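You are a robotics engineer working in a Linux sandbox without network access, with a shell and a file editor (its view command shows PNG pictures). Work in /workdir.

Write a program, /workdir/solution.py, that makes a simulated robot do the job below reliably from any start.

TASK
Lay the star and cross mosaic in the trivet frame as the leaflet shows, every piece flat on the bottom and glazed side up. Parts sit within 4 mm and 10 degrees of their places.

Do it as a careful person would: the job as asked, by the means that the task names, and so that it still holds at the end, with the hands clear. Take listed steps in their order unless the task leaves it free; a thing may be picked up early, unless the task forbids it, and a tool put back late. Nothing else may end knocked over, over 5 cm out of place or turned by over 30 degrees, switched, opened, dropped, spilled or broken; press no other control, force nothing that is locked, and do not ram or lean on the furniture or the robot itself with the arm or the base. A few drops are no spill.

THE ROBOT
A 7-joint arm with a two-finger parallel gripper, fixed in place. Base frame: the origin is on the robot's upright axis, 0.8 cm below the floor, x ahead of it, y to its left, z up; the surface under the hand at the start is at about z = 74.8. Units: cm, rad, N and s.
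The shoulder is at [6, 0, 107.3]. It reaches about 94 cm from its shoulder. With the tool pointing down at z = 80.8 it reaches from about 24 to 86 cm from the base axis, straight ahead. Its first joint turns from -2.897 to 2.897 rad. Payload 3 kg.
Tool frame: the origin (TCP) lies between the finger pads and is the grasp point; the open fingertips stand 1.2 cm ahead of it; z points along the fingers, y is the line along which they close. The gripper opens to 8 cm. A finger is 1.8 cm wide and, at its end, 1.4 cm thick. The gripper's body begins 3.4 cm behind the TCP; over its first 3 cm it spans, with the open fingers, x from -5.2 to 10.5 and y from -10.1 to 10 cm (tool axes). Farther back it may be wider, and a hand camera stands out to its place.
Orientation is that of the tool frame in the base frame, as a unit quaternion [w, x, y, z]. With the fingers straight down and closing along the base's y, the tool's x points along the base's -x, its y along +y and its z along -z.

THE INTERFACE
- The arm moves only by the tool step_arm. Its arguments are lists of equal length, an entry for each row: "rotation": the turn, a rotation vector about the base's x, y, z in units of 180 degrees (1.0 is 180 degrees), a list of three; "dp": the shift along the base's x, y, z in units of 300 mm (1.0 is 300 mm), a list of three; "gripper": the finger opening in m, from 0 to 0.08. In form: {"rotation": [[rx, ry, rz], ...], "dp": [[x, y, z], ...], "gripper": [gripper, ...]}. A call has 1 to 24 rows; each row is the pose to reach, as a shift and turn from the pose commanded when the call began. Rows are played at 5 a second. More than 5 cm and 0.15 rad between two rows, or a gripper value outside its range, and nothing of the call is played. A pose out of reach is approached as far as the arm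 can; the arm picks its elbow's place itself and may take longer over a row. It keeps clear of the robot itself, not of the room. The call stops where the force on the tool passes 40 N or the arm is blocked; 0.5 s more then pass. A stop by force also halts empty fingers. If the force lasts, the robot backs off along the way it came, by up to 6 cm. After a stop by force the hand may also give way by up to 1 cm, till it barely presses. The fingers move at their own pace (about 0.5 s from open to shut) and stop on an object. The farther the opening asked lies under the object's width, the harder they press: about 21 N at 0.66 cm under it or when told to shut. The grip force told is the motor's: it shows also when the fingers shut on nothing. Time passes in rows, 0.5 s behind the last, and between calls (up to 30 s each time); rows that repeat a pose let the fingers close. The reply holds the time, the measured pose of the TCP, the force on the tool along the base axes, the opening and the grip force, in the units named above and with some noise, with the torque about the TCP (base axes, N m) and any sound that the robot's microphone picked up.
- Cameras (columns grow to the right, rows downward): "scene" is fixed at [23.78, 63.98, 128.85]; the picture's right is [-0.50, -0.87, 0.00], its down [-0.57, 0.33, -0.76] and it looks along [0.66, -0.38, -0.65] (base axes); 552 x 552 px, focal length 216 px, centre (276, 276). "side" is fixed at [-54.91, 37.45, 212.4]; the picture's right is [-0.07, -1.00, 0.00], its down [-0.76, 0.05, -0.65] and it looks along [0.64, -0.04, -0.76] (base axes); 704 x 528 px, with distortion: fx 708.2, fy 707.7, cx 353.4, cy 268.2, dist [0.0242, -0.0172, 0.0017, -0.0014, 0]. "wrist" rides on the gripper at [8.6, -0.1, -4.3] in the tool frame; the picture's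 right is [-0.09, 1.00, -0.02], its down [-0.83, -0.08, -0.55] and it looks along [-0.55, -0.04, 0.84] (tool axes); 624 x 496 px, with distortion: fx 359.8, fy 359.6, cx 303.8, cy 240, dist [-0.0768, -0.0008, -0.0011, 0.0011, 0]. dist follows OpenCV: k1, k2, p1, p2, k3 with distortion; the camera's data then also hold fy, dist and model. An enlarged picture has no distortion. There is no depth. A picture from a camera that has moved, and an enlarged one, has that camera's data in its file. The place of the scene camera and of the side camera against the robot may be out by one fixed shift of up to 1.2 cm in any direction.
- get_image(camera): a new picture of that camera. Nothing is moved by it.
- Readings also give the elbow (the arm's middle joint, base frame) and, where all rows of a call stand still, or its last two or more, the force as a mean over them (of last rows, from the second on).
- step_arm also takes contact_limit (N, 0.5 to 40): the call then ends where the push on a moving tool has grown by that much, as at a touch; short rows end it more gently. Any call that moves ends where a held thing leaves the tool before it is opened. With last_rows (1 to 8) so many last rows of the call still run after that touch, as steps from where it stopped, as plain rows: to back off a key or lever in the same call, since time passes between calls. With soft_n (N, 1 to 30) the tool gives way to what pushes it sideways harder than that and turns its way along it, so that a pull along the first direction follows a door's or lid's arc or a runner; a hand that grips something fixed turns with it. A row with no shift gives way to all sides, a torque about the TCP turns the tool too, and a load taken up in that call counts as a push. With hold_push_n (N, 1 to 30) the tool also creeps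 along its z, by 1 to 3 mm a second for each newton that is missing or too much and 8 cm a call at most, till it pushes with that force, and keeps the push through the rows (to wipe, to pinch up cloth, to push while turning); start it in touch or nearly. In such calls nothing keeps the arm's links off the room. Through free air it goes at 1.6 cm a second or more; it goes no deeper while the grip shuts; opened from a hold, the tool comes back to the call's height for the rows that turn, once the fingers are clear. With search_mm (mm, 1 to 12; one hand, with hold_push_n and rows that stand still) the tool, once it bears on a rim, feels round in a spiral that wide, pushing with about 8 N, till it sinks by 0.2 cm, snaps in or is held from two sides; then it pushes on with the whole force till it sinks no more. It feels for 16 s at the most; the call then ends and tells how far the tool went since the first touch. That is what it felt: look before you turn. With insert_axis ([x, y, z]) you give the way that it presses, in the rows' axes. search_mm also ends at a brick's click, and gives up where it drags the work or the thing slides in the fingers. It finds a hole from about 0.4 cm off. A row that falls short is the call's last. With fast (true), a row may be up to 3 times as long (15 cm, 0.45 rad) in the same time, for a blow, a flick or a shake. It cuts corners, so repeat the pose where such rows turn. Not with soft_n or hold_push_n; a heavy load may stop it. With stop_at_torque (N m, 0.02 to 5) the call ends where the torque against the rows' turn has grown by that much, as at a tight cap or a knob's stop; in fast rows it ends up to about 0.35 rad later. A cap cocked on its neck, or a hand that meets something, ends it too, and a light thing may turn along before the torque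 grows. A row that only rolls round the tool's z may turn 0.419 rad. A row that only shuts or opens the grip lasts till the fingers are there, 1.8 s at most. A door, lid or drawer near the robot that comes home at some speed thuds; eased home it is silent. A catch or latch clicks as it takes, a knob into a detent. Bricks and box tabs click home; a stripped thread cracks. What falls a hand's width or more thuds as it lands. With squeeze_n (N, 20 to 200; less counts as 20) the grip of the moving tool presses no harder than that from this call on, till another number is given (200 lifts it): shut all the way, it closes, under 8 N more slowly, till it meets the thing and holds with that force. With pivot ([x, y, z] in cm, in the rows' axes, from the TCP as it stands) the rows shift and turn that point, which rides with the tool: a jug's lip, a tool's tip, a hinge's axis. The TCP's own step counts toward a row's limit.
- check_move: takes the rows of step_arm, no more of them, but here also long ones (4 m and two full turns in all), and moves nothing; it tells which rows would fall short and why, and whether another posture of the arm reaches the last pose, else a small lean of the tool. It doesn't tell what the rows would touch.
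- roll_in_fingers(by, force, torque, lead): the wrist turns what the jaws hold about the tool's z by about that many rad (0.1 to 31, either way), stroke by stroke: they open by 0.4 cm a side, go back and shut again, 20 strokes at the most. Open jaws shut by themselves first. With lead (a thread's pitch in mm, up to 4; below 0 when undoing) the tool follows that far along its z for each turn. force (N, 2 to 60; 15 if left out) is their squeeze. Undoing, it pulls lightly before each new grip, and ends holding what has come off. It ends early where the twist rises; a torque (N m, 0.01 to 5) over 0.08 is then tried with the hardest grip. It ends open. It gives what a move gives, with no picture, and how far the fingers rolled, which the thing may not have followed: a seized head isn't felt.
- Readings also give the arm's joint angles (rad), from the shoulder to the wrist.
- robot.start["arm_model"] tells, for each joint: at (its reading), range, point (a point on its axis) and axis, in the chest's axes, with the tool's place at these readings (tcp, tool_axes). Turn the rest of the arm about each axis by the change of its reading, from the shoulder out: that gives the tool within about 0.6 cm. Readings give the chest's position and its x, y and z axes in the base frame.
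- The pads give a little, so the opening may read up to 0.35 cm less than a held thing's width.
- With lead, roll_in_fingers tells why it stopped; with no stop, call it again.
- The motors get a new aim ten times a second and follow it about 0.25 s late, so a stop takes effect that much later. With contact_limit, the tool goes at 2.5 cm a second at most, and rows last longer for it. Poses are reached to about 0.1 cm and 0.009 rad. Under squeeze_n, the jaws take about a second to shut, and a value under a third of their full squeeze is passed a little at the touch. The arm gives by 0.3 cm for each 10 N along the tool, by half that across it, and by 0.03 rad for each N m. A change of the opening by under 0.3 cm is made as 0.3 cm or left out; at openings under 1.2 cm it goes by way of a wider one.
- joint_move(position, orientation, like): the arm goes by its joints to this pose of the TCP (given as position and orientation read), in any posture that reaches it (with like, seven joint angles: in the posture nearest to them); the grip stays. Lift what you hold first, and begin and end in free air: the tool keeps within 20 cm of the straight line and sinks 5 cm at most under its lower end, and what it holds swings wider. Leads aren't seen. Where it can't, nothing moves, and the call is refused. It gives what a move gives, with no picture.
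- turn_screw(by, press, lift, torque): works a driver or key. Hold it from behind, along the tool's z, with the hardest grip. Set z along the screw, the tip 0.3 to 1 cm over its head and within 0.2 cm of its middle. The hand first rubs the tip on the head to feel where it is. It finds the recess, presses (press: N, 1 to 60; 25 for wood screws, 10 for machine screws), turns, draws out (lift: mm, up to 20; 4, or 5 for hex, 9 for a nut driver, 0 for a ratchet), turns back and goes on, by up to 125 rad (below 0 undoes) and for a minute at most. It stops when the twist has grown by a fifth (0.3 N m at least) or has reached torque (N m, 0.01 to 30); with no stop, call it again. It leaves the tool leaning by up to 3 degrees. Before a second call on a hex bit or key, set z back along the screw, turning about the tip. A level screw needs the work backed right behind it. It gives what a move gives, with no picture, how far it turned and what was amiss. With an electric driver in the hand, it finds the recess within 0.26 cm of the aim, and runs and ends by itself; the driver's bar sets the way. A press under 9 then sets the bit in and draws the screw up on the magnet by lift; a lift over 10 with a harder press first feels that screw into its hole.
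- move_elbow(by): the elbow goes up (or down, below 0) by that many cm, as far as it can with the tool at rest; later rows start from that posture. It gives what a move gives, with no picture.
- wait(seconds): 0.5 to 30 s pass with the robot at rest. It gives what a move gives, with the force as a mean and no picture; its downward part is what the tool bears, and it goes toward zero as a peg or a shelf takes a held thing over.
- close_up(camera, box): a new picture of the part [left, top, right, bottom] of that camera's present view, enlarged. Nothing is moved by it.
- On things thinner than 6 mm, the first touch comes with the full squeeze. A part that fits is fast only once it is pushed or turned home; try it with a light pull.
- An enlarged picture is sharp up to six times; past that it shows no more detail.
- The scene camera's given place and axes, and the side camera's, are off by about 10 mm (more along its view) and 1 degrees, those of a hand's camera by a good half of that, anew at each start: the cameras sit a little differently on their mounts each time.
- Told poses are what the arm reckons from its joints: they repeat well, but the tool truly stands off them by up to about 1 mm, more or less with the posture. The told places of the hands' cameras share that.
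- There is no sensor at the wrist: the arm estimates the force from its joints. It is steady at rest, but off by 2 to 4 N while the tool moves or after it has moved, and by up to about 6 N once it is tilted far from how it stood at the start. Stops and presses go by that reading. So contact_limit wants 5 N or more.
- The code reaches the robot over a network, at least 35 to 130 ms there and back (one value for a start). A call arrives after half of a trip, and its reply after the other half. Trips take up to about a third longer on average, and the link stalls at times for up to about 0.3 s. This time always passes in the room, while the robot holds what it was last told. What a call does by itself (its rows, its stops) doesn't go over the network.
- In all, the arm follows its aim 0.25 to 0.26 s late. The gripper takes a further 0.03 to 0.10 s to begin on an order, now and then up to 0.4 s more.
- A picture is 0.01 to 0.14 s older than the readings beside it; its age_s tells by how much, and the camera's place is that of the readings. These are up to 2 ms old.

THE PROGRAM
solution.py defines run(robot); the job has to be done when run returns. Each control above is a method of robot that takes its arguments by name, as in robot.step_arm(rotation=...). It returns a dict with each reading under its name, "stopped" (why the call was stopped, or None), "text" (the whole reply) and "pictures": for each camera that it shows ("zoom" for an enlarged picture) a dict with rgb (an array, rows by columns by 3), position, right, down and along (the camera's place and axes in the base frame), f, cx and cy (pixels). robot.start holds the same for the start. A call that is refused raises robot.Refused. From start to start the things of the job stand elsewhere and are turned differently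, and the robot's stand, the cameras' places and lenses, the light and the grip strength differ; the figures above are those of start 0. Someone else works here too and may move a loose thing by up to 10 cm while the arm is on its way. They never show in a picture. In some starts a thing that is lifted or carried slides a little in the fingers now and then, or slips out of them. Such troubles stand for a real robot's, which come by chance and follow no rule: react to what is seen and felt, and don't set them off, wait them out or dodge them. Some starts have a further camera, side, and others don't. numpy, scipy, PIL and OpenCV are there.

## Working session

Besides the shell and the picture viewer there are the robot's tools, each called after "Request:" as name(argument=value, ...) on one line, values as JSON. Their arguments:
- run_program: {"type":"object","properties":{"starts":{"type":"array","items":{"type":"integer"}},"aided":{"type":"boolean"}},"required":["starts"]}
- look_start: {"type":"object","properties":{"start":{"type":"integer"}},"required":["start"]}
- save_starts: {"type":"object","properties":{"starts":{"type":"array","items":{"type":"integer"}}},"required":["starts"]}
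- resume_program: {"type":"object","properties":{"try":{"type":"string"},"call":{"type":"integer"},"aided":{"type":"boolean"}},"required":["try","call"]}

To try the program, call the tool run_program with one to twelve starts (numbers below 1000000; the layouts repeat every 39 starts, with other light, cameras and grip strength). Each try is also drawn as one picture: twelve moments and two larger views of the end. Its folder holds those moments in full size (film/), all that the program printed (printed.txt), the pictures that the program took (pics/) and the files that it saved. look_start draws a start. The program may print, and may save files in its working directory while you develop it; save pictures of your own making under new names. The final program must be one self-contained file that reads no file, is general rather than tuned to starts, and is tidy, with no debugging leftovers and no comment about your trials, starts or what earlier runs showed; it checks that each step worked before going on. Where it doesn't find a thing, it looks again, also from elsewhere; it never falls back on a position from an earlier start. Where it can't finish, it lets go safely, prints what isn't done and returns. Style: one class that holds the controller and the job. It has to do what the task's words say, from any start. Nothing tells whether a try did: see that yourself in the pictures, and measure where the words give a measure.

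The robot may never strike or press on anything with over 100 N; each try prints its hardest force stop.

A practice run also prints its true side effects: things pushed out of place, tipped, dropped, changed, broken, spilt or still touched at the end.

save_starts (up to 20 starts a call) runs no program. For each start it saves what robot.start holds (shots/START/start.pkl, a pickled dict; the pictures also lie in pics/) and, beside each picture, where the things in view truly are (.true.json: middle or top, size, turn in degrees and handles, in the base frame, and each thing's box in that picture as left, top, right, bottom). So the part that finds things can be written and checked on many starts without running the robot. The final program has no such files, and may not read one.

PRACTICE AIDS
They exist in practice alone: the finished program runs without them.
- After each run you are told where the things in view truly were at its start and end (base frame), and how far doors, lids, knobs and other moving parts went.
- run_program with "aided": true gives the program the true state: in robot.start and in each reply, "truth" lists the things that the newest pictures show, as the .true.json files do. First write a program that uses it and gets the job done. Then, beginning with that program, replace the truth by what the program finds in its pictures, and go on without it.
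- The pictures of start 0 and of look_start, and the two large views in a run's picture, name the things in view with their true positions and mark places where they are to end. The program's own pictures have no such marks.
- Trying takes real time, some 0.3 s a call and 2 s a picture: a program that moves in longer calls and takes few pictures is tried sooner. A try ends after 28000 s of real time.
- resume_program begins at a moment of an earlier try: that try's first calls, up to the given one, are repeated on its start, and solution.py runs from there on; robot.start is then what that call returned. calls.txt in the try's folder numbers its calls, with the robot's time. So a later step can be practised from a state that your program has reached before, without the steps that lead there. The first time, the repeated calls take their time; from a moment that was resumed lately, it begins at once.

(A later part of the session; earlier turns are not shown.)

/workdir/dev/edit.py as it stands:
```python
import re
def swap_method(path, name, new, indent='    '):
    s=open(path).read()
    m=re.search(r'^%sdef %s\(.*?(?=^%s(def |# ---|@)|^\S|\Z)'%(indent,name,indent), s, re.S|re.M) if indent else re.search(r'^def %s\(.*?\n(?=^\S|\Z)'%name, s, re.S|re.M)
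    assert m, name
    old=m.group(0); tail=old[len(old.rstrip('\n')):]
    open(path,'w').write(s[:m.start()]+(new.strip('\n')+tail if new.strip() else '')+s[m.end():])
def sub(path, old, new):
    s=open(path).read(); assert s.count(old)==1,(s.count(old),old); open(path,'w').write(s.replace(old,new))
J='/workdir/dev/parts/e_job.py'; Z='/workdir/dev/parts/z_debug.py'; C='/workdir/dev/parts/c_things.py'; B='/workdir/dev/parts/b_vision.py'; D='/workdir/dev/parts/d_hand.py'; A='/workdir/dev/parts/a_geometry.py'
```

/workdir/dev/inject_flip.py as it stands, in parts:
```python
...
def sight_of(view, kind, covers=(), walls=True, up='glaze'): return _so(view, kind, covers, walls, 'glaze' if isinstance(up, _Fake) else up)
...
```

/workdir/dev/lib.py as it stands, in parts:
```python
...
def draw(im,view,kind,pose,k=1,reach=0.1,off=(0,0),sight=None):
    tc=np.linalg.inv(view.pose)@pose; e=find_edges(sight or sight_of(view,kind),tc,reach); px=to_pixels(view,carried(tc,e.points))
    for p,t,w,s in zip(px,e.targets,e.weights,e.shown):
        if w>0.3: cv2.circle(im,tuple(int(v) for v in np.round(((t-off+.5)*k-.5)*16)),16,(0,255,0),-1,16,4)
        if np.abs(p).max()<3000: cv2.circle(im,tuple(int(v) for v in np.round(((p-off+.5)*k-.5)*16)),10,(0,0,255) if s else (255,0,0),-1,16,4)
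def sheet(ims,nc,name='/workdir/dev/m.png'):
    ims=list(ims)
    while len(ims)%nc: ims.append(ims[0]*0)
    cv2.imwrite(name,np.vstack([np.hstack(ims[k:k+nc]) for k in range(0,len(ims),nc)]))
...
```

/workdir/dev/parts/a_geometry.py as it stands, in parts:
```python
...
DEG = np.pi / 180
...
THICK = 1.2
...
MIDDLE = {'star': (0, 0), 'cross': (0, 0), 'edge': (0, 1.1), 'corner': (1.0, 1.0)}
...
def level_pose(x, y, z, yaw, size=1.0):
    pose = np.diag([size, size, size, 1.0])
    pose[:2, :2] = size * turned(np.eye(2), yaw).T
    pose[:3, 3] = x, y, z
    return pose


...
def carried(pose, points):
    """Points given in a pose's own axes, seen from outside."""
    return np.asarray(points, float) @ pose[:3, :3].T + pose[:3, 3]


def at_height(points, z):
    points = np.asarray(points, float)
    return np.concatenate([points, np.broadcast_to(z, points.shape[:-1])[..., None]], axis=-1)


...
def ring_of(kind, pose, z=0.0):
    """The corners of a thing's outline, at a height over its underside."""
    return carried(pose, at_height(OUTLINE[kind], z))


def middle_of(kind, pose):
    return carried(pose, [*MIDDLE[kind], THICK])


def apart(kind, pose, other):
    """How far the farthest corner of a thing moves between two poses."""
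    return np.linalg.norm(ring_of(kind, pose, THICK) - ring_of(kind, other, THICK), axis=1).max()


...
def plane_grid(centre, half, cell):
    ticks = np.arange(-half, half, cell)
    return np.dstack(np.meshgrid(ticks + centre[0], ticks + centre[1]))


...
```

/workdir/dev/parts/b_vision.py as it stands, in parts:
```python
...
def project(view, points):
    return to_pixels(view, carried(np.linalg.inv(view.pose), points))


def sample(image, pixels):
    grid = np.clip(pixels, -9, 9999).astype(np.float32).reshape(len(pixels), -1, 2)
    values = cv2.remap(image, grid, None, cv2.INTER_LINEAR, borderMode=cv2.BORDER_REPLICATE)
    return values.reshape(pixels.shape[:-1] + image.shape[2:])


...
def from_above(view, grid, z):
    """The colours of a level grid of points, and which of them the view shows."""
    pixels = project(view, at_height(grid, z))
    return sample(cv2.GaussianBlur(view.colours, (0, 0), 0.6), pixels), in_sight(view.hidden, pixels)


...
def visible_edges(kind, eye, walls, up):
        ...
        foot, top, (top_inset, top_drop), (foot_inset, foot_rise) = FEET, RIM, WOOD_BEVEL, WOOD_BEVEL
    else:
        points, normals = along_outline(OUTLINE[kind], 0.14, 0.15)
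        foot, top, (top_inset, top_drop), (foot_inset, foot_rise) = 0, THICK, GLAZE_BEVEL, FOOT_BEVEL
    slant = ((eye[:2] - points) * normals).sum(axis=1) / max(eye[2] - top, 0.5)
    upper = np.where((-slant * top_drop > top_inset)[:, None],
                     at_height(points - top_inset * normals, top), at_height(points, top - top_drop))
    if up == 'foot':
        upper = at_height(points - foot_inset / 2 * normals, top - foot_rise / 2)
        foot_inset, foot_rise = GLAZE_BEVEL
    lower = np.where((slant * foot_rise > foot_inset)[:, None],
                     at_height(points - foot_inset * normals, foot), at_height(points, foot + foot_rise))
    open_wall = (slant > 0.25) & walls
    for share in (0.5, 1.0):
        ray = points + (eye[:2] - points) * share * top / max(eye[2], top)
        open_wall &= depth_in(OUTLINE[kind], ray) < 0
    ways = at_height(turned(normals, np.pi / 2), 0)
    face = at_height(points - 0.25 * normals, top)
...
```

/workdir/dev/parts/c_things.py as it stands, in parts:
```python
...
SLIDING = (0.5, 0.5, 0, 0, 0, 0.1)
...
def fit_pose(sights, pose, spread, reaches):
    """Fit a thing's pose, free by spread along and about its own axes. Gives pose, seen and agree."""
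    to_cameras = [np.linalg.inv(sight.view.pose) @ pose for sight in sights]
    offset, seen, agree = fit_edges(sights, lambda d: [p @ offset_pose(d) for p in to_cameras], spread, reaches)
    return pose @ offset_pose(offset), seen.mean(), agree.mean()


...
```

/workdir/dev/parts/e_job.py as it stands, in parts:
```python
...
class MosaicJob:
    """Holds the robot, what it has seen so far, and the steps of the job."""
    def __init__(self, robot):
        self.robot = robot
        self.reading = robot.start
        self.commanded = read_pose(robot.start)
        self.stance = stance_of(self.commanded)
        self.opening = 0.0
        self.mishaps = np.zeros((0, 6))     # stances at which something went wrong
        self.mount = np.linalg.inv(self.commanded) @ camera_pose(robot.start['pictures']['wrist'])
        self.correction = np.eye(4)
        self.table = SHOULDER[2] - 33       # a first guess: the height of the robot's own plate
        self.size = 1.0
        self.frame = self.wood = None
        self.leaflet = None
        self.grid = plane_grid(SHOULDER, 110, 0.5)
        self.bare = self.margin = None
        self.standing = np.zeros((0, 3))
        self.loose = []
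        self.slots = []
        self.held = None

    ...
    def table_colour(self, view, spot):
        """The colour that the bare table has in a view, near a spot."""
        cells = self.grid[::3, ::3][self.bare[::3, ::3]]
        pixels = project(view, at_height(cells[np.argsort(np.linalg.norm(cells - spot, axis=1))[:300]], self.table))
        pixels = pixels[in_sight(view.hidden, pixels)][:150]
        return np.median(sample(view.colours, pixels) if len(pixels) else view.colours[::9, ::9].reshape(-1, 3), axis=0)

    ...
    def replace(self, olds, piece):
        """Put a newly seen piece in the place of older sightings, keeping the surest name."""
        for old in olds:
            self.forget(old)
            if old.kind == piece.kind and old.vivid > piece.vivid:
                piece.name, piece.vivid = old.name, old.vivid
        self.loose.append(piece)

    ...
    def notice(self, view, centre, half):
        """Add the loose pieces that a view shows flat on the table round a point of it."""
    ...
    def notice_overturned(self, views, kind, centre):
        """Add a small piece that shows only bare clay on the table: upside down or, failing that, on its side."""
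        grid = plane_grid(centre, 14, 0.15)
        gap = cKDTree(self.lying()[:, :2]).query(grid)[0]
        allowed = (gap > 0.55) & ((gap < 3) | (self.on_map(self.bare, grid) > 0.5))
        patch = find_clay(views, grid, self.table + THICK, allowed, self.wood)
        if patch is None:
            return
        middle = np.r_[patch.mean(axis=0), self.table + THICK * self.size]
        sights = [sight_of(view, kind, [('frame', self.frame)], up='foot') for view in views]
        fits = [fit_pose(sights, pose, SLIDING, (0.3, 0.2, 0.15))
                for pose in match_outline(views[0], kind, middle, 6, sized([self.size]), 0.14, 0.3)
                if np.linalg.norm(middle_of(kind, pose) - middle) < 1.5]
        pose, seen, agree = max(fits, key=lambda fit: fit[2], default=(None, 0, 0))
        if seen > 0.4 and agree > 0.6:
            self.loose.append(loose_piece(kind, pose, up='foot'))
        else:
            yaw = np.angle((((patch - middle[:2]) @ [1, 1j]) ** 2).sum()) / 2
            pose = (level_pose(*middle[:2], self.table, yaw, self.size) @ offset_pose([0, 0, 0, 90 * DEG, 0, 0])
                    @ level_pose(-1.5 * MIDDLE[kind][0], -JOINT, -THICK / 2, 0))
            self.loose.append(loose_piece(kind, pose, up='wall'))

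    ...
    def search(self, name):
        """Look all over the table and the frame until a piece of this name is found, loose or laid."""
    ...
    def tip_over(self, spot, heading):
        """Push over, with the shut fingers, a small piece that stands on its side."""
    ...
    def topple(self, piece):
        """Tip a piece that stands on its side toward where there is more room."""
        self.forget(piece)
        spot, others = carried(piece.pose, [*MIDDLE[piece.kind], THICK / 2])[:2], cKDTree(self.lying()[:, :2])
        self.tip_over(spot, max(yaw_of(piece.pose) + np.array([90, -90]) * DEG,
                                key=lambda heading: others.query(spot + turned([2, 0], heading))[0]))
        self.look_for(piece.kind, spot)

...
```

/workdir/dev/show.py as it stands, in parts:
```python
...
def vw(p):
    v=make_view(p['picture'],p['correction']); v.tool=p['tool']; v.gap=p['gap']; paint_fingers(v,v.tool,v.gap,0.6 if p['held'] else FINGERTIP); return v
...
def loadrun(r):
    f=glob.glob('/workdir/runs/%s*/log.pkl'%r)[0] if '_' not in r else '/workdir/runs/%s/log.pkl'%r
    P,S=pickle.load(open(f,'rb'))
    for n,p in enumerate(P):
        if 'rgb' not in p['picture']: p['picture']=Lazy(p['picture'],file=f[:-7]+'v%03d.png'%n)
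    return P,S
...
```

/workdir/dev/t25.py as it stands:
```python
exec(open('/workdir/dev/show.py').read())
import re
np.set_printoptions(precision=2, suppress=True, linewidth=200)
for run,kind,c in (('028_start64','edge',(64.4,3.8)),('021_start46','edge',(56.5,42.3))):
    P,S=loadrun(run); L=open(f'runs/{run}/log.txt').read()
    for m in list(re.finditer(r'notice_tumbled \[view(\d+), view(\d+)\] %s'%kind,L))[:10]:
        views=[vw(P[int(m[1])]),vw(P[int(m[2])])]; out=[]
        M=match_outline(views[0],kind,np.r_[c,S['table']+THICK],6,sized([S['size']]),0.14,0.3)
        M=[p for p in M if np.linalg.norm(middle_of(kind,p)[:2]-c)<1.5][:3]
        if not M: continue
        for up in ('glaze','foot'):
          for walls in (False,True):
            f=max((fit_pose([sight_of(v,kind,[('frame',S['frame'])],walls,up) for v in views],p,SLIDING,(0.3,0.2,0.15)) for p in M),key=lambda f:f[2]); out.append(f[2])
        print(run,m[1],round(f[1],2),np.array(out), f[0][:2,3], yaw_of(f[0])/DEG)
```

Request:
run_program(starts=[10,6,13,21,30], aided=true)

```text
start 10: the program ran to its end; ended at 467 s after 286 calls; force stops 0; side effects: none; picture: runs/030_start10/film.png
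truly, at the start (base frame, cm): trivet frame middle [45.2, 34.4, 75.1], turned -43.0 degrees; corner piece middle [39.5, 19.3, 74.9], turned -164.0 degrees; edge piece middle [16.9, 49.5, 74.9], turned 133.0 degrees; star piece middle [7.1, 54.2, 74.9], turned -54.0 degrees; corner piece middle [51.2, 3.9, 74.9], turned 106.0 degrees; edge piece middle [47.9, 16.5, 74.9], turned -151.0 degrees; star piece middle [31.7, 40.7, 74.9], turned -147.0 degrees; corner piece middle [33.2, 71.7, 74.9], turned 25.0 degrees; edge piece middle [24.2, 43.6, 74.9], turned 152.0 degrees; star piece middle [77.0, 22.2, 74.9], turned 28.0 degrees; corner piece middle [40.9, 11.6, 74.9], turned 117.0 degrees; edge piece middle [61.9, 15.6, 74.9], turned 38.0 degrees; star piece middle [27.5, 57.7, 74.9], turned -97.0 degrees; cross piece middle [61.5, 41.8, 74.9], turned 120.0 degrees; number five tile middle [-8.4, 65.9, 78.8], turned -45.0 degrees; thumb nut middle [1.0, 75.7, 75.0], turned -95.0 degrees
truly, at the end (base frame, cm): 
corner flipped ['glaze', 'glaze', 'foot']
edge stood ['glaze', 'glaze', 'glaze', 'glaze']
Not in place: corner, corner, corner, corner, edge, edge, edge, edge, blue star, blue star, yellow star, yellow star, cross.
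cpu 15 pics 52 stops 10 MB 188

start 6: the program ran to its end; ended at 401 s after 245 calls; force stops 0; side effects: none; picture: runs/030_start6/film.png
truly, at the start (base frame, cm): trivet frame middle [50.4, 31.6, 75.3], turned 148.0 degrees; corner piece middle [41.1, 42.6, 75.2], turned -58.0 degrees; edge piece middle [48.3, 13.8, 75.2], turned 146.0 degrees; star piece middle [58.7, 19.8, 75.2], turned -85.0 degrees; corner piece middle [70.0, 34.3, 75.2], turned 60.0 degrees; edge piece middle [67.9, 3.0, 75.2], turned -150.0 degrees; star piece middle [40.8, 52.3, 75.2], turned 4.0 degrees; corner piece middle [70.3, 10.1, 75.2], turned 76.0 degrees; edge piece middle [49.0, 51.0, 75.2], turned -66.0 degrees; star piece middle [79.4, 9.0, 75.2], turned -70.0 degrees; corner piece middle [44.2, 60.6, 75.2], turned 26.0 degrees; edge piece middle [32.9, 34.6, 75.2], turned -178.0 degrees; star piece middle [15.4, 38.8, 75.2], turned -81.0 degrees; cross piece middle [75.4, 26.2, 75.2], turned 134.0 degrees; number five tile middle [2.4, 55.9, 79.5], turned -42.0 degrees; sprig tile middle [-3.3, 60.9, 79.5], turned -42.0 degrees
truly, at the end (base frame, cm): trivet frame middle [50.4, 31.6, 75.3], turned 148.0 degrees; corner piece middle [41.1, 42.6, 75.2], turned -58.0 degrees; edge piece middle [48.3, 13.8, 75.2], turned 146.0 degrees; star piece middle [58.7, 19.8, 75.2], turned -85.0 degrees; corner piece middle [64.5, 33.2, 75.2], turned -103.0 degrees; edge piece middle [28.5, 45.4, 75.2], turned -69.0 degrees; star piece middle [40.8, 52.3, 75.2], turned 4.0 degrees; corner piece middle [70.3, 10.1, 75.2], turned 76.0 degrees; edge piece middle [32.8, 41.2, 75.2], turned 18.0 degrees; star piece middle [79.4, 9.0, 75.2], turned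 -70.0 degrees; corner piece middle [44.2, 60.6, 75.2], turned 26.0 degrees; edge piece middle [32.9, 34.6, 75.2], turned -178.0 degrees; star piece middle [15.4, 38.8, 75.2], turned -81.0 degrees; cross piece middle [75.4, 26.2, 75.2], turned 134.0 degrees; number five tile middle [2.4, 55.9, 79.5], turned -42.0 degrees; thumb nut middle [3.1, 70.0, 75.2], turned -14.0 degrees
corner flipped ['glaze', 'glaze', 'glaze']
edge stood ['glaze', 'glaze', 'foot']
Not in place: corner, corner, corner, corner, edge, edge, edge, edge, blue star, blue star, yellow star, yellow star, cross.
cpu 17 pics 46 stops 4 MB 191

start 13: the program ran to its end; ended at 294 s after 181 calls; force stops 0; side effects: none; picture: runs/030_start13/film.png
truly, at the start (base frame, cm): trivet frame middle [49.1, 29.7, 75.0], turned -32.0 degrees; corner piece middle [64.0, 13.5, 74.8], turned -140.0 degrees; edge piece middle [44.0, 63.0, 74.8], turned 76.0 degrees; star piece middle [35.1, 42.8, 74.8], turned 118.0 degrees; corner piece middle [28.0, 47.6, 74.8], turned 147.0 degrees; edge piece middle [47.4, 46.9, 74.8], turned -113.0 degrees; star piece middle [36.6, 57.6, 74.8], turned 88.0 degrees; corner piece middle [22.0, 33.3, 74.8], turned 73.0 degrees; edge piece middle [46.7, 14.7, 74.8], turned -22.0 degrees; star piece middle [71.9, 29.5, 74.8], turned 37.0 degrees; corner piece middle [36.7, 18.2, 74.8], turned -57.0 degrees; edge piece middle [28.4, 31.7, 74.8], turned -129.0 degrees; star piece middle [23.0, 61.0, 74.8], turned 114.0 degrees; cross piece middle [64.4, 20.9, 74.8], turned 68.0 degrees; number five tile middle [4.6, 61.0, 78.9], turned -42.0 degrees; sprig tile middle [-0.7, 65.8, 78.9], turned -42.0 degrees
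truly, at the end (base frame, cm): trivet frame middle [49.1, 29.7, 75.0], turned -32.0 degrees; corner piece middle [63.5, 9.2, 74.8], turned -10.0 degrees; edge piece middle [44.0, 63.0, 74.8], turned 76.0 degrees; star piece middle [35.1, 42.8, 74.8], turned 118.0 degrees; corner piece middle [28.0, 47.6, 74.8], turned 147.0 degrees; edge piece middle [47.4, 46.9, 74.8], turned -113.0 degrees; star piece middle [36.6, 57.6, 74.8], turned 88.0 degrees; corner piece middle [22.0, 33.3, 74.8], turned 73.0 degrees; edge piece middle [46.7, 14.7, 74.8], turned -22.0 degrees; star piece middle [71.9, 29.5, 74.8], turned 37.0 degrees; corner piece middle [36.7, 18.2, 74.8], turned -57.0 degrees; edge piece middle [28.4, 31.7, 74.8], turned -129.0 degrees; star piece middle [23.0, 61.0, 74.8], turned 114.0 degrees; cross piece middle [64.4, 20.9, 74.8], turned 68.0 degrees
corner flipped ['glaze', 'glaze', 'glaze', 'foot']
edge stood ['glaze', 'glaze', 'glaze', 'glaze']
Not in place: corner, corner, corner, corner, edge, edge, edge, edge, blue star, blue star, yellow star, yellow star, cross.
cpu 13 pics 37 stops 3 MB 187

start 21: the program ran to its end; ended at 398 s after 262 calls; force stops 0; side effects: none; picture: runs/030_start21/film.png
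truly, at the start (base frame, cm): trivet frame middle [54.4, 26.5, 74.3], turned -64.0 degrees; corner piece middle [47.9, 35.2, 74.1], turned 119.0 degrees; edge piece middle [70.9, 1.9, 74.1], turned 113.0 degrees; star piece middle [24.2, 54.6, 74.1], turned -119.0 degrees; corner piece middle [60.4, -5.1, 74.1], turned 178.0 degrees; edge piece middle [74.3, 7.9, 74.1], turned -9.0 degrees; star piece middle [47.0, 11.4, 74.1], turned 38.0 degrees; corner piece middle [48.3, 47.0, 74.1], turned 5.0 degrees; edge piece middle [57.1, 52.9, 74.1], turned -91.0 degrees; star piece middle [59.0, 9.1, 74.1], turned -115.0 degrees; corner piece middle [34.0, 32.5, 74.1], turned 16.0 degrees; edge piece middle [54.7, 40.1, 74.1], turned -129.0 degrees; star piece middle [39.6, 51.9, 74.1], turned 68.0 degrees; cross piece middle [67.8, 41.1, 74.1], turned 169.0 degrees; number five tile middle [13.3, 58.8, 78.6], turned -50.0 degrees; sprig tile middle [8.4, 64.7, 78.6], turned -50.0 degrees
truly, at the end (base frame, cm): trivet frame middle [54.4, 26.5, 74.3], turned -64.0 degrees; corner piece middle [41.3, 40.6, 74.1], turned 123.0 degrees; edge piece middle [70.9, 1.9, 74.1], turned 113.0 degrees; star piece middle [24.2, 54.6, 74.1], turned -119.0 degrees; corner piece middle [60.4, -5.1, 74.1], turned 178.0 degrees; edge piece middle [74.3, 7.9, 74.1], turned -9.0 degrees; star piece middle [47.0, 11.4, 74.1], turned 38.0 degrees; corner piece middle [41.7, 42.2, 74.1], turned 125.0 degrees; edge piece middle [57.1, 52.9, 74.1], turned -91.0 degrees; star piece middle [59.0, 9.1, 74.1], turned -115.0 degrees; corner piece middle [34.0, 32.5, 74.1], turned 16.0 degrees; edge piece middle [47.2, 43.9, 74.1], turned -80.0 degrees; star piece middle [39.6, 51.9, 74.1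], turned 68.0 degrees; cross piece middle [67.8, 41.1, 74.1], turned 169.0 degrees; leaflet middle [86.0, 45.3, 86.4], turned -56.0 degrees; number five tile middle [13.3, 58.8, 78.6], turned -50.0 degrees
corner stood ['glaze', 'glaze']
edge flipped ['glaze', 'glaze', 'glaze', 'foot']
Not in place: corner, corner, corner, corner, edge, edge, edge, edge, blue star, blue star, yellow star, yellow star, cross.
cpu 16 pics 53 stops 5 MB 188

start 30: the program ran to its end; ended at 448 s after 284 calls; force stops 0; side effects: none; picture: runs/030_start30/film.png
truly, at the start (base frame, cm): trivet frame middle [59.6, 14.3, 74.2], turned -63.0 degrees; corner piece middle [80.1, 7.3, 74.0], turned -8.0 degrees; edge piece middle [40.2, 41.5, 74.0], turned -2.0 degrees; star piece middle [41.5, 23.4, 74.0], turned 158.0 degrees; corner piece middle [74.5, -10.0, 74.0], turned -24.0 degrees; edge piece middle [86.4, 0.0, 74.0], turned -145.0 degrees; star piece middle [63.1, -7.5, 74.0], turned -90.0 degrees; corner piece middle [33.6, 20.5, 74.0], turned 8.0 degrees; edge piece middle [73.8, 2.2, 74.0], turned -120.0 degrees; star piece middle [51.0, 39.7, 74.0], turned 63.0 degrees; corner piece middle [44.8, 29.8, 74.0], turned 100.0 degrees; edge piece middle [60.5, 32.5, 74.0], turned 66.0 degrees; star piece middle [57.9, 49.9, 74.0], turned 46.0 degrees; cross piece middle [70.8, -17.5, 74.0], turned 109.0 degrees; number five tile middle [20.4, 51.7, 78.5], turned -35.0 degrees; sprig tile middle [14.2, 56.1, 78.5], turned -35.0 degrees
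truly, at the end (base frame, cm): trivet frame middle [59.6, 14.3, 74.2], turned -63.0 degrees; corner piece middle [43.6, 53.8, 74.0], turned 47.0 degrees; edge piece middle [39.6, 61.5, 74.0], turned -30.0 degrees; star piece middle [41.5, 23.4, 74.0], turned 158.0 degrees; corner piece middle [74.5, -10.0, 74.0], turned -24.0 degrees; edge piece middle [86.4, 0.0, 74.0], turned -145.0 degrees; star piece middle [63.1, -7.5, 74.0], turned -90.0 degrees; corner piece middle [33.6, 20.5, 74.0], turned 8.0 degrees; edge piece middle [73.8, 2.2, 74.0], turned -120.0 degrees; star piece middle [51.0, 39.7, 74.0], turned 63.0 degrees; corner piece middle [44.8, 29.8, 74.0], turned 100.0 degrees; edge piece middle [37.5, 36.2, 74.0], turned 75.0 degrees; star piece middle [57.9, 49.9, 74.0], turned 46.0 degrees; cross piece middle [70.8, -17.5, 74.0], turned 109.0 degrees; thumb nut middle [23.3, 61.9, 74.1], turned -45.0 degrees; number five tile middle [20.4, 51.7, 78.5], turned -35.0 degrees
corner flipped ['glaze', 'glaze', 'glaze', 'glaze']
edge stood ['glaze', 'glaze', 'glaze', 'foot']
Not in place: corner, corner, corner, corner, edge, edge, edge, edge, blue star, blue star, yellow star, yellow star, cross.
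cpu 17 pics 49 stops 5 MB 187
```

```bash
cd /workdir && cat > dev/flip.sh <<'E'
#!/bin/bash
sed -n '/ survey /,$p' runs/$1/log.txt | grep ' take \|put_down\|turn_over\|tip_over\|topple\|notice_tumbled\|!!\|unwind\| slide ' | python -c "
import sys,re
for l in sys.stdin:
    l=l.strip()
    if 'notice_tumbled' in l:
        P=re.findall(r'<\w+ P\(([^)]*)\) (\w+)>',l); l=' '.join(l.split()[1:5])+' n=%d '%len(P)+' '.join(u+'('+p+')' for p,u in P if u!='glaze')
    elif ' take ' in l: l=re.sub(r'^\S+ (c\d+) take <(\w+) P\((\S+ \S+)[^)]*\) (\w+)> <P\(.* (t\S+)\).*-> ',r'\1 take \2 \3 \4 \5 ',l)
    elif 'STOP' in l: l=re.sub(r'stopped in.*along[^[]*','',l)[6:150]
    print(l.replace(' -> None','').replace(' t0.0','')[:150])
"
E
chmod +x dev/flip.sh; for s in 13 21; do echo == $s; dev/flip.sh 030_start$s; done
```

```text
== 13
c62 take corner 64.31 15.63 foot t20.0 True
114.3 c73 tip_over [60.48  9.71] 1.40
114.3 c73 turn_over
c80 notice_tumbled [view17, view18] n=4 foot(59.74 10.06 74.19 y-3.6)
124.9 c80 !! INJECT corner ['foot']
c86 take corner 59.74 10.06 foot t20.0 False
c94 notice_tumbled [view20, view21] n=4 foot(59.71 10.08 74.19 y-4.0)
c100 take corner 59.71 10.08 foot t20.0 False
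c108 notice_tumbled [view23, view24] n=4 foot(59.72 10.10 74.19 y-4.0)
c114 take corner 59.72 10.10 foot t20.0 False
c122 notice_tumbled [view26, view27] n=4 foot(59.72 10.07 74.19 y-4.2)
c128 take corner 59.72 10.07 foot t20.0 False
c136 notice_tumbled [view29, view30] n=4 foot(59.69 10.08 74.19 y-4.1)
c142 take corner 59.69 10.08 foot t20.0 False
c150 notice_tumbled [view32, view33] n=4 foot(59.70 10.07 74.19 y-3.9)
238.9 c150 !! INJECT edge ['foot']
c160 take corner 59.46 10.03 foot t20.0 True
281.9 c172 tip_over [62.47  7.69] 1.36
281.9 c172 turn_over
c180 notice_tumbled [view35, view36] n=4 
== 21
c66 take corner 49.93 34.51 foot t20.0 True
119.7 c75 turn_over
c81 notice_tumbled [view18, view19] n=3 
c90 take corner 46.95 45.34 foot t20.0 True
153.2 c97 turn_over
c103 notice_tumbled [view21, view22] n=3 wall(41.53 39.39 73.47 y35.6 t90.0)
158.5 c103 !! INJECT corner ['wall']
169.6 c108 tip_over [42.64 39.48] 2.19
c114 notice_tumbled [view23, view24] n=3 wall(40.92 38.04 73.47 y36.4 t90.0)
176.5 c114 topple <corner P(41.53 39.39 73.47 y35.6 t90.0) wall>
188.5 c119 tip_over [42.04 38.14] 2.21
c125 notice_tumbled [view25, view26] n=3 foot(40.89 38.47 73.56 y33.4)
194.5 c125 topple <corner P(40.92 38.04 73.47 y36.4 t90.0) wall>
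c131 !! STOP S(42.46 40.03 75.33 y213.4 l20.0 r0.0) at S(42.46 40.02 76.16 y213.5 l19.9 r-0.1) [-0.10, -0.90, 1.20] []
c133 take corner 40.75 38.36 foot t20.0 False
c140 notice_tumbled [view28, view29] n=2 
c152 take edge 53.56 41.05 foot True
249.1 c159 put_down
c165 notice_tumbled [view32, view33] n=4 
c176 take edge 46.92 41.93 foot t20.0 True
300.8 c188 tip_over [48.1  41.79] 2.01
300.8 c188 turn_over
c194 notice_tumbled [view35, view36] n=4 foot(47.85 41.90 73.56 y24.8)
306.8 c194 !! INJECT edge ['foot']
c202 take edge 47.89 41.91 foot True
c206 !! STOP S(47.35 43.89 75.45 y190.0 l12.9 r0.0) at S(47.29 43.85 75.69 y190.0 l11.9 r-0.1) [1.00, -1.60, 1.20] []
331.3 c209 put_down
c215 notice_tumbled [view39, view40] n=4 foot(48.75 44.14 73.56 y100.0)
c221 take edge 48.75 44.14 foot t20.0 False
c228 notice_tumbled [view42, view43] n=4 foot(48.76 44.08 73.56 y100.1)
c232 take edge 48.76 44.08 foot t20.0 False
c239 notice_tumbled [view45, view46] n=4 foot(48.74 44.13 73.56 y100.1)
c243 take edge 48.74 44.13 foot t20.0 False
c250 notice_tumbled [view48, view49] n=4 foot(48.73 44.11 73.56 y100.2)
c254 take edge 48.73 44.11 foot t20.0 False
c261 notice_tumbled [view51, view52] n=4 foot(48.74 44.07 73.56 y100.1)
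```

```bash
cd /workdir && cat > dev/t28.py <<'E'
exec(open('/workdir/dev/show.py').read())
import re
np.set_printoptions(precision=2, suppress=True, linewidth=200)
ims=[]
for run in sorted(glob.glob('runs/030_*')):
    run=run[5:]; P,S=loadrun(run); L=open(f'runs/{run}/log.txt').read().split('\n'); inj=0; last=None
    for l in L:
        if 'snap view' in l: n=int(l.split('view')[1])
        if 'notice_tumbled' in l: last=re.findall(r'<(\w+) P\((\S+) (\S+) (\S+) y(\S+) t0.0\) foot>',l)
        m=re.search(r' take <(\w+) P\((\S+) (\S+) .* foot> <.* t(\S+)\).*-> (\w+)',l)
        if m and last:
            k,*q=last[-1]; q=np.array(q,float); pose=level_pose(*q[:3],q[3]*DEG,S['size'])
            if abs(q[0]-float(m[2]))>1: continue
            v=vw(P[n]); out=[]
            for walls in (True,False):
              for up in ('foot','glaze'):
                f=fit_pose([sight_of(v,k,walls=walls,up=up)],pose,SLIDING,(0.45,0.3,0.2,0.15,0.1)); out.append((f[2],apart(k,f[0],pose)))
            print(run[4:],n,k,m[4],m[5],np.array(out).T.ravel())
            if m[5]=='False' and (not ims or ims[-1][0]!=(run,round(q[0]))):
                o=(project(v,middle_of(k,pose))-80).astype(int); im=cv2.resize(P[n]['picture']['rgb'][o[1]:o[1]+160,o[0]:o[0]+160,::-1],(320,320),interpolation=cv2.INTER_CUBIC)
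                draw(im,v,k,pose,2,off=o,sight=sight_of(v,k,up='foot')); ims.append(((run,round(q[0])),im))
sheet([i for _,i in ims],4)
E
python dev/t28.py
```

```text
start10 25 corner 20.0 False [0.69 0.68 0.76 0.77 0.27 0.07 0.29 0.06]
start10 28 corner 20.0 False [0.67 0.66 0.63 0.71 0.27 0.03 0.32 0.04]
start10 31 corner 0.0 False [0.57 0.72 0.7  0.68 0.11 0.05 0.19 0.14]
start10 34 corner 0.0 False [0.58 0.61 0.68 0.61 0.22 0.05 0.23 0.18]
start10 37 corner 0.0 False [0.63 0.72 0.69 0.68 0.1  0.04 0.18 0.11]
start10 40 corner 0.0 False [0.57 0.71 0.81 0.67 0.15 0.08 0.23 0.24]
start10 43 corner 0.0 False [0.58 0.73 0.8  0.68 0.12 0.07 0.21 0.22]
start10 46 corner 0.0 False [0.6  0.68 0.81 0.64 0.14 0.08 0.23 0.25]
start10 49 corner 10.0 False [0.63 0.59 0.62 0.62 0.19 0.22 0.3  0.21]
start13 19 corner 20.0 False [0.55 0.71 0.7  0.65 0.26 0.04 0.26 0.04]
start13 22 corner 20.0 False [0.6  0.73 0.77 0.67 0.24 0.05 0.24 0.06]
start13 25 corner 20.0 False [0.58 0.74 0.74 0.68 0.22 0.05 0.22 0.07]
start13 28 corner 20.0 False [0.6  0.75 0.77 0.68 0.23 0.04 0.23 0.05]
start13 31 corner 20.0 False [0.58 0.75 0.74 0.68 0.25 0.03 0.25 0.04]
start13 34 corner 20.0 True [0.63 0.74 0.8  0.67 0.25 0.05 0.25 0.06]
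start21 27 corner 20.0 False [0.69 0.65 0.88 0.7  0.19 0.1  0.18 0.09]
start21 37 edge 0.0 True [0.6  0.65 0.64 0.68 0.05 0.07 0.18 0.18]
start21 41 edge 20.0 False [0.52 0.69 0.72 0.54 0.2  0.06 0.2  0.11]
start21 44 edge 20.0 False [0.51 0.65 0.71 0.54 0.18 0.11 0.18 0.08]
start21 47 edge 20.0 False [0.53 0.66 0.71 0.55 0.2  0.08 0.19 0.08]
start21 50 edge 20.0 False [0.54 0.64 0.71 0.51 0.22 0.07 0.21 0.08]
start30 20 corner 20.0 True [0.63 0.7  0.81 0.64 0.2  0.09 0.2  0.11]
start30 36 edge 0.0 True [0.63 0.66 0.66 0.57 0.08 0.12 0.13 0.12]
start30 40 edge 20.0 False [0.52 0.65 0.67 0.57 0.18 0.09 0.17 0.09]
start30 43 edge 20.0 False [0.53 0.62 0.69 0.52 0.18 0.09 0.16 0.11]
start30 46 edge 20.0 False [0.53 0.64 0.68 0.54 0.21 0.05 0.19 0.09]
start6 32 edge 20.0 False [0.54 0.69 0.73 0.6  0.26 0.03 0.26 0.04]
start6 35 edge 20.0 False [0.55 0.67 0.75 0.58 0.22 0.07 0.22 0.07]
start6 38 edge 20.0 False [0.52 0.68 0.71 0.58 0.3  0.07 0.3  0.08]
start6 41 edge 20.0 False [0.54 0.68 0.75 0.58 0.25 0.04 0.25 0.05]
```

View /workdir/dev/m.png

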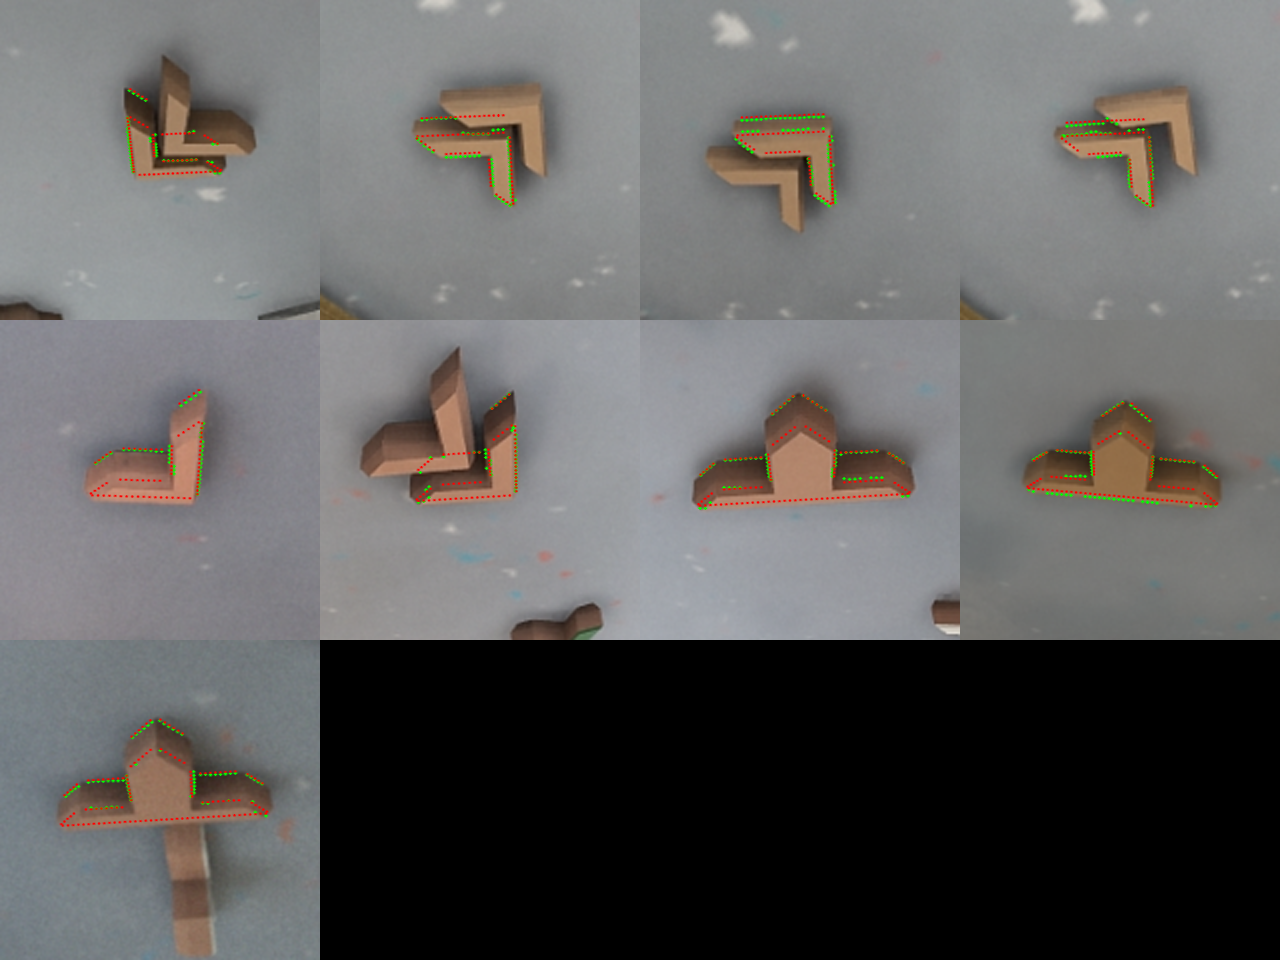

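```bash
cd /workdir && python - <<'E'
exec(open('dev/edit.py').read())
sub(B,'''        upper = at_height(points - foot_inset / 2 * normals, top - foot_rise / 2)
''','''        upper = np.where((np.abs(slant) > 0.25)[:, None], at_height(points - foot_inset * normals, top),
                         at_height(points - foot_inset / 2 * normals, top - foot_rise / 2))
''')
E
python dev/t28.py | awk '{print $1,$2,$3,$4,$6,$10}' | paste - - - ; python dev/t25.py | cut -c1-42 | paste - -
cat > dev/t29.py <<'E'
exec(open('/workdir/dev/show.py').read())
import re
np.set_printoptions(precision=2, suppress=True, linewidth=200)
ims=[]
for run in sorted(glob.glob('runs/030_*')):
    run=run[5:]; P,S=loadrun(run); L=open(f'runs/{run}/log.txt').read().split('\n'); after=False
    j=MosaicJob.__new__(MosaicJob); vars(j).update(S)
    for l in L:
        if 'turn_over' in l or 'tip_over' in l: after=True
        m=re.search(r'notice_tumbled \[view(\d+), view(\d+)\] (\w+) \[\s*(\S+)\s+([-\d.]+)',l)
        if m and after:
            after=False; c=np.array([float(m[4]),float(m[5])]); row=[]
            for n in (int(m[1]),int(m[2])):
                v=vw(P[n]); g=plane_grid(c,5,0.1); px=project(v,at_height(g,S['table']+THICK)); im=sample(P[n]['picture']['rgb'],px)[...,::-1].copy()
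                col,_=from_above(v,g,S['table']+THICK); gr=j.table_colour(v,c); w=col[...,1]-gr[1]
                cv2.putText(im,'%s %d %.2f/%.2f'%(run[9:],n,np.percentile(w,98),S['wood'][1]-0.22-gr[1]),(0,9),0,0.33,(0,0,0)); row.append(im)
            cv2.putText(row[1],''.join(re.findall(r'(foot|wall)',l)),(0,95),0,0.4,(0,0,255))
            ims.append(cv2.resize(np.hstack(row),None,fx=1.8,fy=1.8))
sheet(ims,4)
E
python dev/t29.py
```

```text
start10 25 corner 20.0 [0.77 0.05	start10 28 corner 20.0 [0.75 0.06	start10 31 corner 0.0 [0.8 0.11
start10 34 corner 0.0 [0.77 0.08	start10 37 corner 0.0 [0.81 0.1	start10 40 corner 0.0 [0.94 0.06
start10 43 corner 0.0 [0.94 0.05	start10 46 corner 0.0 [0.96 0.06	start10 49 corner 10.0 [0.8 0.19
start13 19 corner 20.0 [0.84 0.08	start13 22 corner 20.0 [0.88 0.06	start13 25 corner 20.0 [0.88 0.07
start13 28 corner 20.0 [0.9 0.06	start13 31 corner 20.0 [0.84 0.08	start13 34 corner 20.0 [0.87 0.09
start21 27 corner 20.0 [0.79 0.02	start21 37 edge 0.0 [0.95 0.02	start21 41 edge 20.0 [0.94 0.02
start21 44 edge 20.0 [0.94 0.08	start21 47 edge 20.0 [0.94 0.01	start21 50 edge 20.0 [0.95 0.04
start30 20 corner 20.0 [0.94 0.09	start30 36 edge 0.0 [0.94 0.08	start30 40 edge 20.0 [0.91 0.05
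start30 43 edge 20.0 [0.91 0.04	start30 46 edge 20.0 [0.91 0.03	start6 32 edge 20.0 [0.86 0.05
start6 35 edge 20.0 [0.85 0.02	start6 38 edge 20.0 [0.86 0.13	start6 41 edge 20.0 [0.85 0.04
028_start64 64 0.7 [0.62 0.68 0.71 0.63] [	028_start64 92 0.77 [0.65 0.65 0.69 0.69] 
028_start64 94 0.69 [0.65 0.67 0.77 0.77] 	028_start64 140 0.57 [0.76 0.77 0.83 0.82]
028_start64 168 0.68 [0.63 0.63 0.87 0.87]	028_start64 170 0.71 [0.64 0.66 0.62 0.63]
028_start64 198 0.77 [0.56 0.6  0.62 0.68]	028_start64 200 0.72 [0.68 0.71 0.65 0.66]
028_start64 230 0.56 [0.8  0.82 0.89 0.89]	021_start46 57 0.62 [0.45 0.45 0.42 0.42] 
021_start46 97 0.56 [0.47 0.46 0.44 0.42] 	021_start46 143 0.7 [0.47 0.47 0.48 0.48] 
021_start46 171 0.25 [0.47 0.44 0.37 0.35]	021_start46 173 0.7 [0.5  0.5  0.42 0.42] 
021_start46 201 0.17 [0.55 0.55 0.56 0.56]	021_start46 203 0.58 [0.45 0.45 0.38 0.38]
021_start46 231 0.52 [0.49 0.45 0.49 0.49]	
```

View /workdir/dev/m.png

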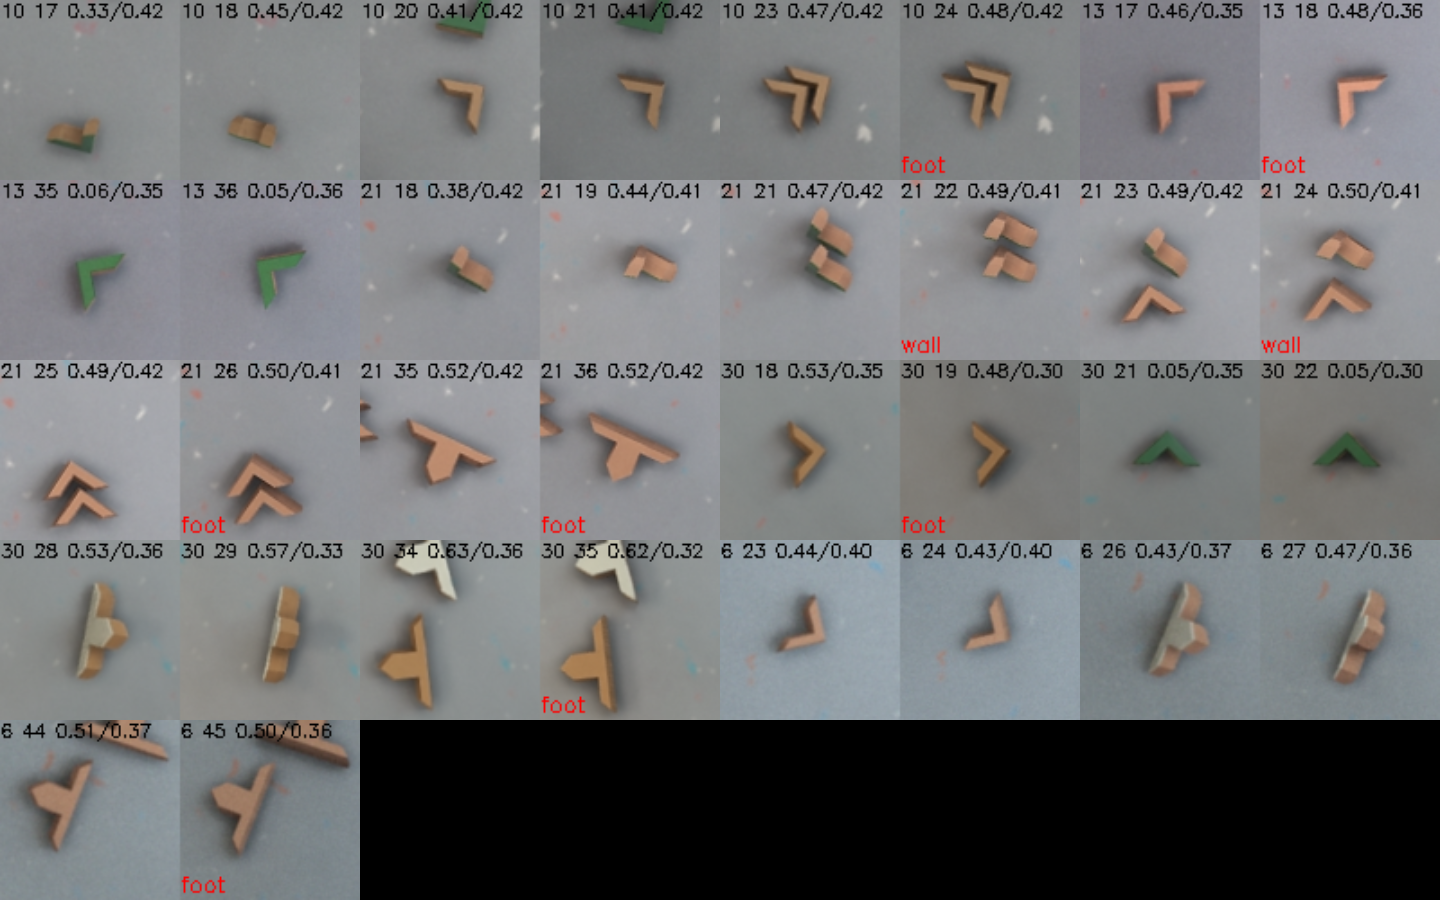

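```bash
cd /workdir && python - <<'E'
exec(open('dev/edit.py').read())
swap_method(C,'find_clay','''
def find_clay(views, grounds, grid, z, allowed):
    """The points of the largest patch, of a small piece's size, that is warmer than the ground in all views."""
    warmth = np.array([shown * (colours - ground)[..., 1]
                       for view, ground in zip(views, grounds) for colours, shown in [from_above(view, grid, z)]])
    clay = allowed & (warmth.min(axis=0) > 0.1) & (warmth.max(axis=0) > 0.3)
    labels, count = ndimage.label(ndimage.binary_opening(clay, np.ones((3, 3))))
    patches = [grid[labels == label + 1] for label in range(count)]
    cell = np.linalg.norm(grid[0, 1] - grid[0, 0])
    return max((patch for patch in patches if 1.2 < len(patch) * cell ** 2 < 12), key=len, default=None)
''','')
sub(J,"patch = find_clay(views, grid, self.table + THICK, allowed, self.wood)","grounds = [self.table_colour(view, centre[:2]) for view in views]\n        patch = find_clay(views, grounds, grid, self.table + THICK, allowed)")
sub(J,'''        else:
            yaw = np.angle(''','''        elif sum(np.linalg.norm(spot - middle[:2]) < 1 for spot in self.toppled) < 2:
            yaw = np.angle(''')
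sub(J,'''        self.loose = []
''','''        self.loose = []
        self.toppled = []                   # spots at which a piece on its side was pushed
''')
sub(J,'''        self.tip_over(spot, max(''','''        self.toppled.append(spot)
        self.tip_over(spot, max(''')
E
cat > dev/t30.py <<'E'
exec(open('/workdir/dev/show.py').read())
import re
np.set_printoptions(precision=1, suppress=True, linewidth=200)
ims=[];tot=0
for run in sorted(sum((glob.glob('runs/%s_*'%a) for a in sys.argv[1:]),[])):
    run=run[5:]; P,S=loadrun(run); L=open(f'runs/{run}/log.txt').read()
    j=MosaicJob.__new__(MosaicJob); vars(j).update(S); j.toppled=[]; seen=[]
    for m in re.finditer(r'notice_tumbled \[view(\d+), view(\d+)\] (\w+) \[\s*(\S+)\s+([-\d.]+)',L):
        c=np.array([float(m[4]),float(m[5])]); p=P[int(m[1])]; V=[vw(P[int(m[k])]) for k in (1,2)]
        j.frame=p['frame']; j.laid=lambda w=None:p['laid']; j.loose=[]; j.notice(V[0],c,20); n=len(j.loose); tot+=1
        kind=m[3] if m[3] in('edge','corner') else 'edge'
        j.notice_overturned(V,kind,c)
        for q in j.loose[n:]:
            mid=carried(q.pose,[*MIDDLE[kind],.6])
            if any(np.linalg.norm(mid-s)<.5 and u==q.up for s,u in seen): continue
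            seen.append((mid,q.up)); g=plane_grid(mid,5,0.06); im=sample(p['picture']['rgb'],project(V[0],at_height(g,S['table']+THICK)))[...,::-1].copy()
            for z in (0,THICK): cv2.polylines(im,[((ring_of(kind,q.pose,z)[:,:2]-g[0,0])/0.06).round().astype(np.int32)],True,(0,0,255))
            cv2.putText(im,'%s %s %s'%(run.replace('_start','/'),m[1],q.up),(0,12),0,0.45,(0,255,255)); ims.append(cv2.resize(im,(167,167)))
print(tot,len(ims)); sheet(ims,8)
E
time python dev/t30.py 020 021 022 028 030; dev/flip.sh 030_start30 | sed -n '12,26p'
```

```text
c148 notice_tumbled [view25, view26] n=4 
c156 take edge 37.12 39.52 foot t20.0 True
256.9 c162 turn_over
c169 notice_tumbled [view28, view29] n=3 
c178 take edge 61.84 31.75 foot True
c182 !! STOP S(37.16 36.22 75.19 y165.1 l-0.5 r-0.0) at S(37.17 36.21 75.26 y164.9 l-0.5 r0.1) [0.50, 0.80, 2.80] []
294.9 c185 put_down
c192 notice_tumbled [view32, view33] n=4 wall(38.70 40.26 73.27 y77.7 t90.0)
304.6 c192 !! INJECT edge ['wall']
320.1 c198 tip_over [39.26 40.14] 2.93
c205 notice_tumbled [view34, view35] n=4 foot(38.04 41.93 73.37 y84.0)
329.8 c205 topple <edge P(38.70 40.26 73.27 y77.7 t90.0) wall>
c215 take edge 38.09 41.90 foot True
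c220 !! STOP S(39.66 61.41 75.30 y240.0 l11.3 r-0.0) at S(39.64 61.41 75.47 y240.0 l10.9 r0.1) [0.50, -1.20, 1.90] []
360.2 c223 put_downTraceback (most recent call last):
  File "/workdir/dev/t30.py", line 6, in <module>
    run=run[5:]; P,S=loadrun(run); L=open(f'runs/{run}/log.txt').read()
                     ~~~~~~~^^^^^
  File "<string>", line 11, in loadrun
EOFError: Ran out of input

real	0m0.807s
user	0m0.428s
sys	0m0.157s
```

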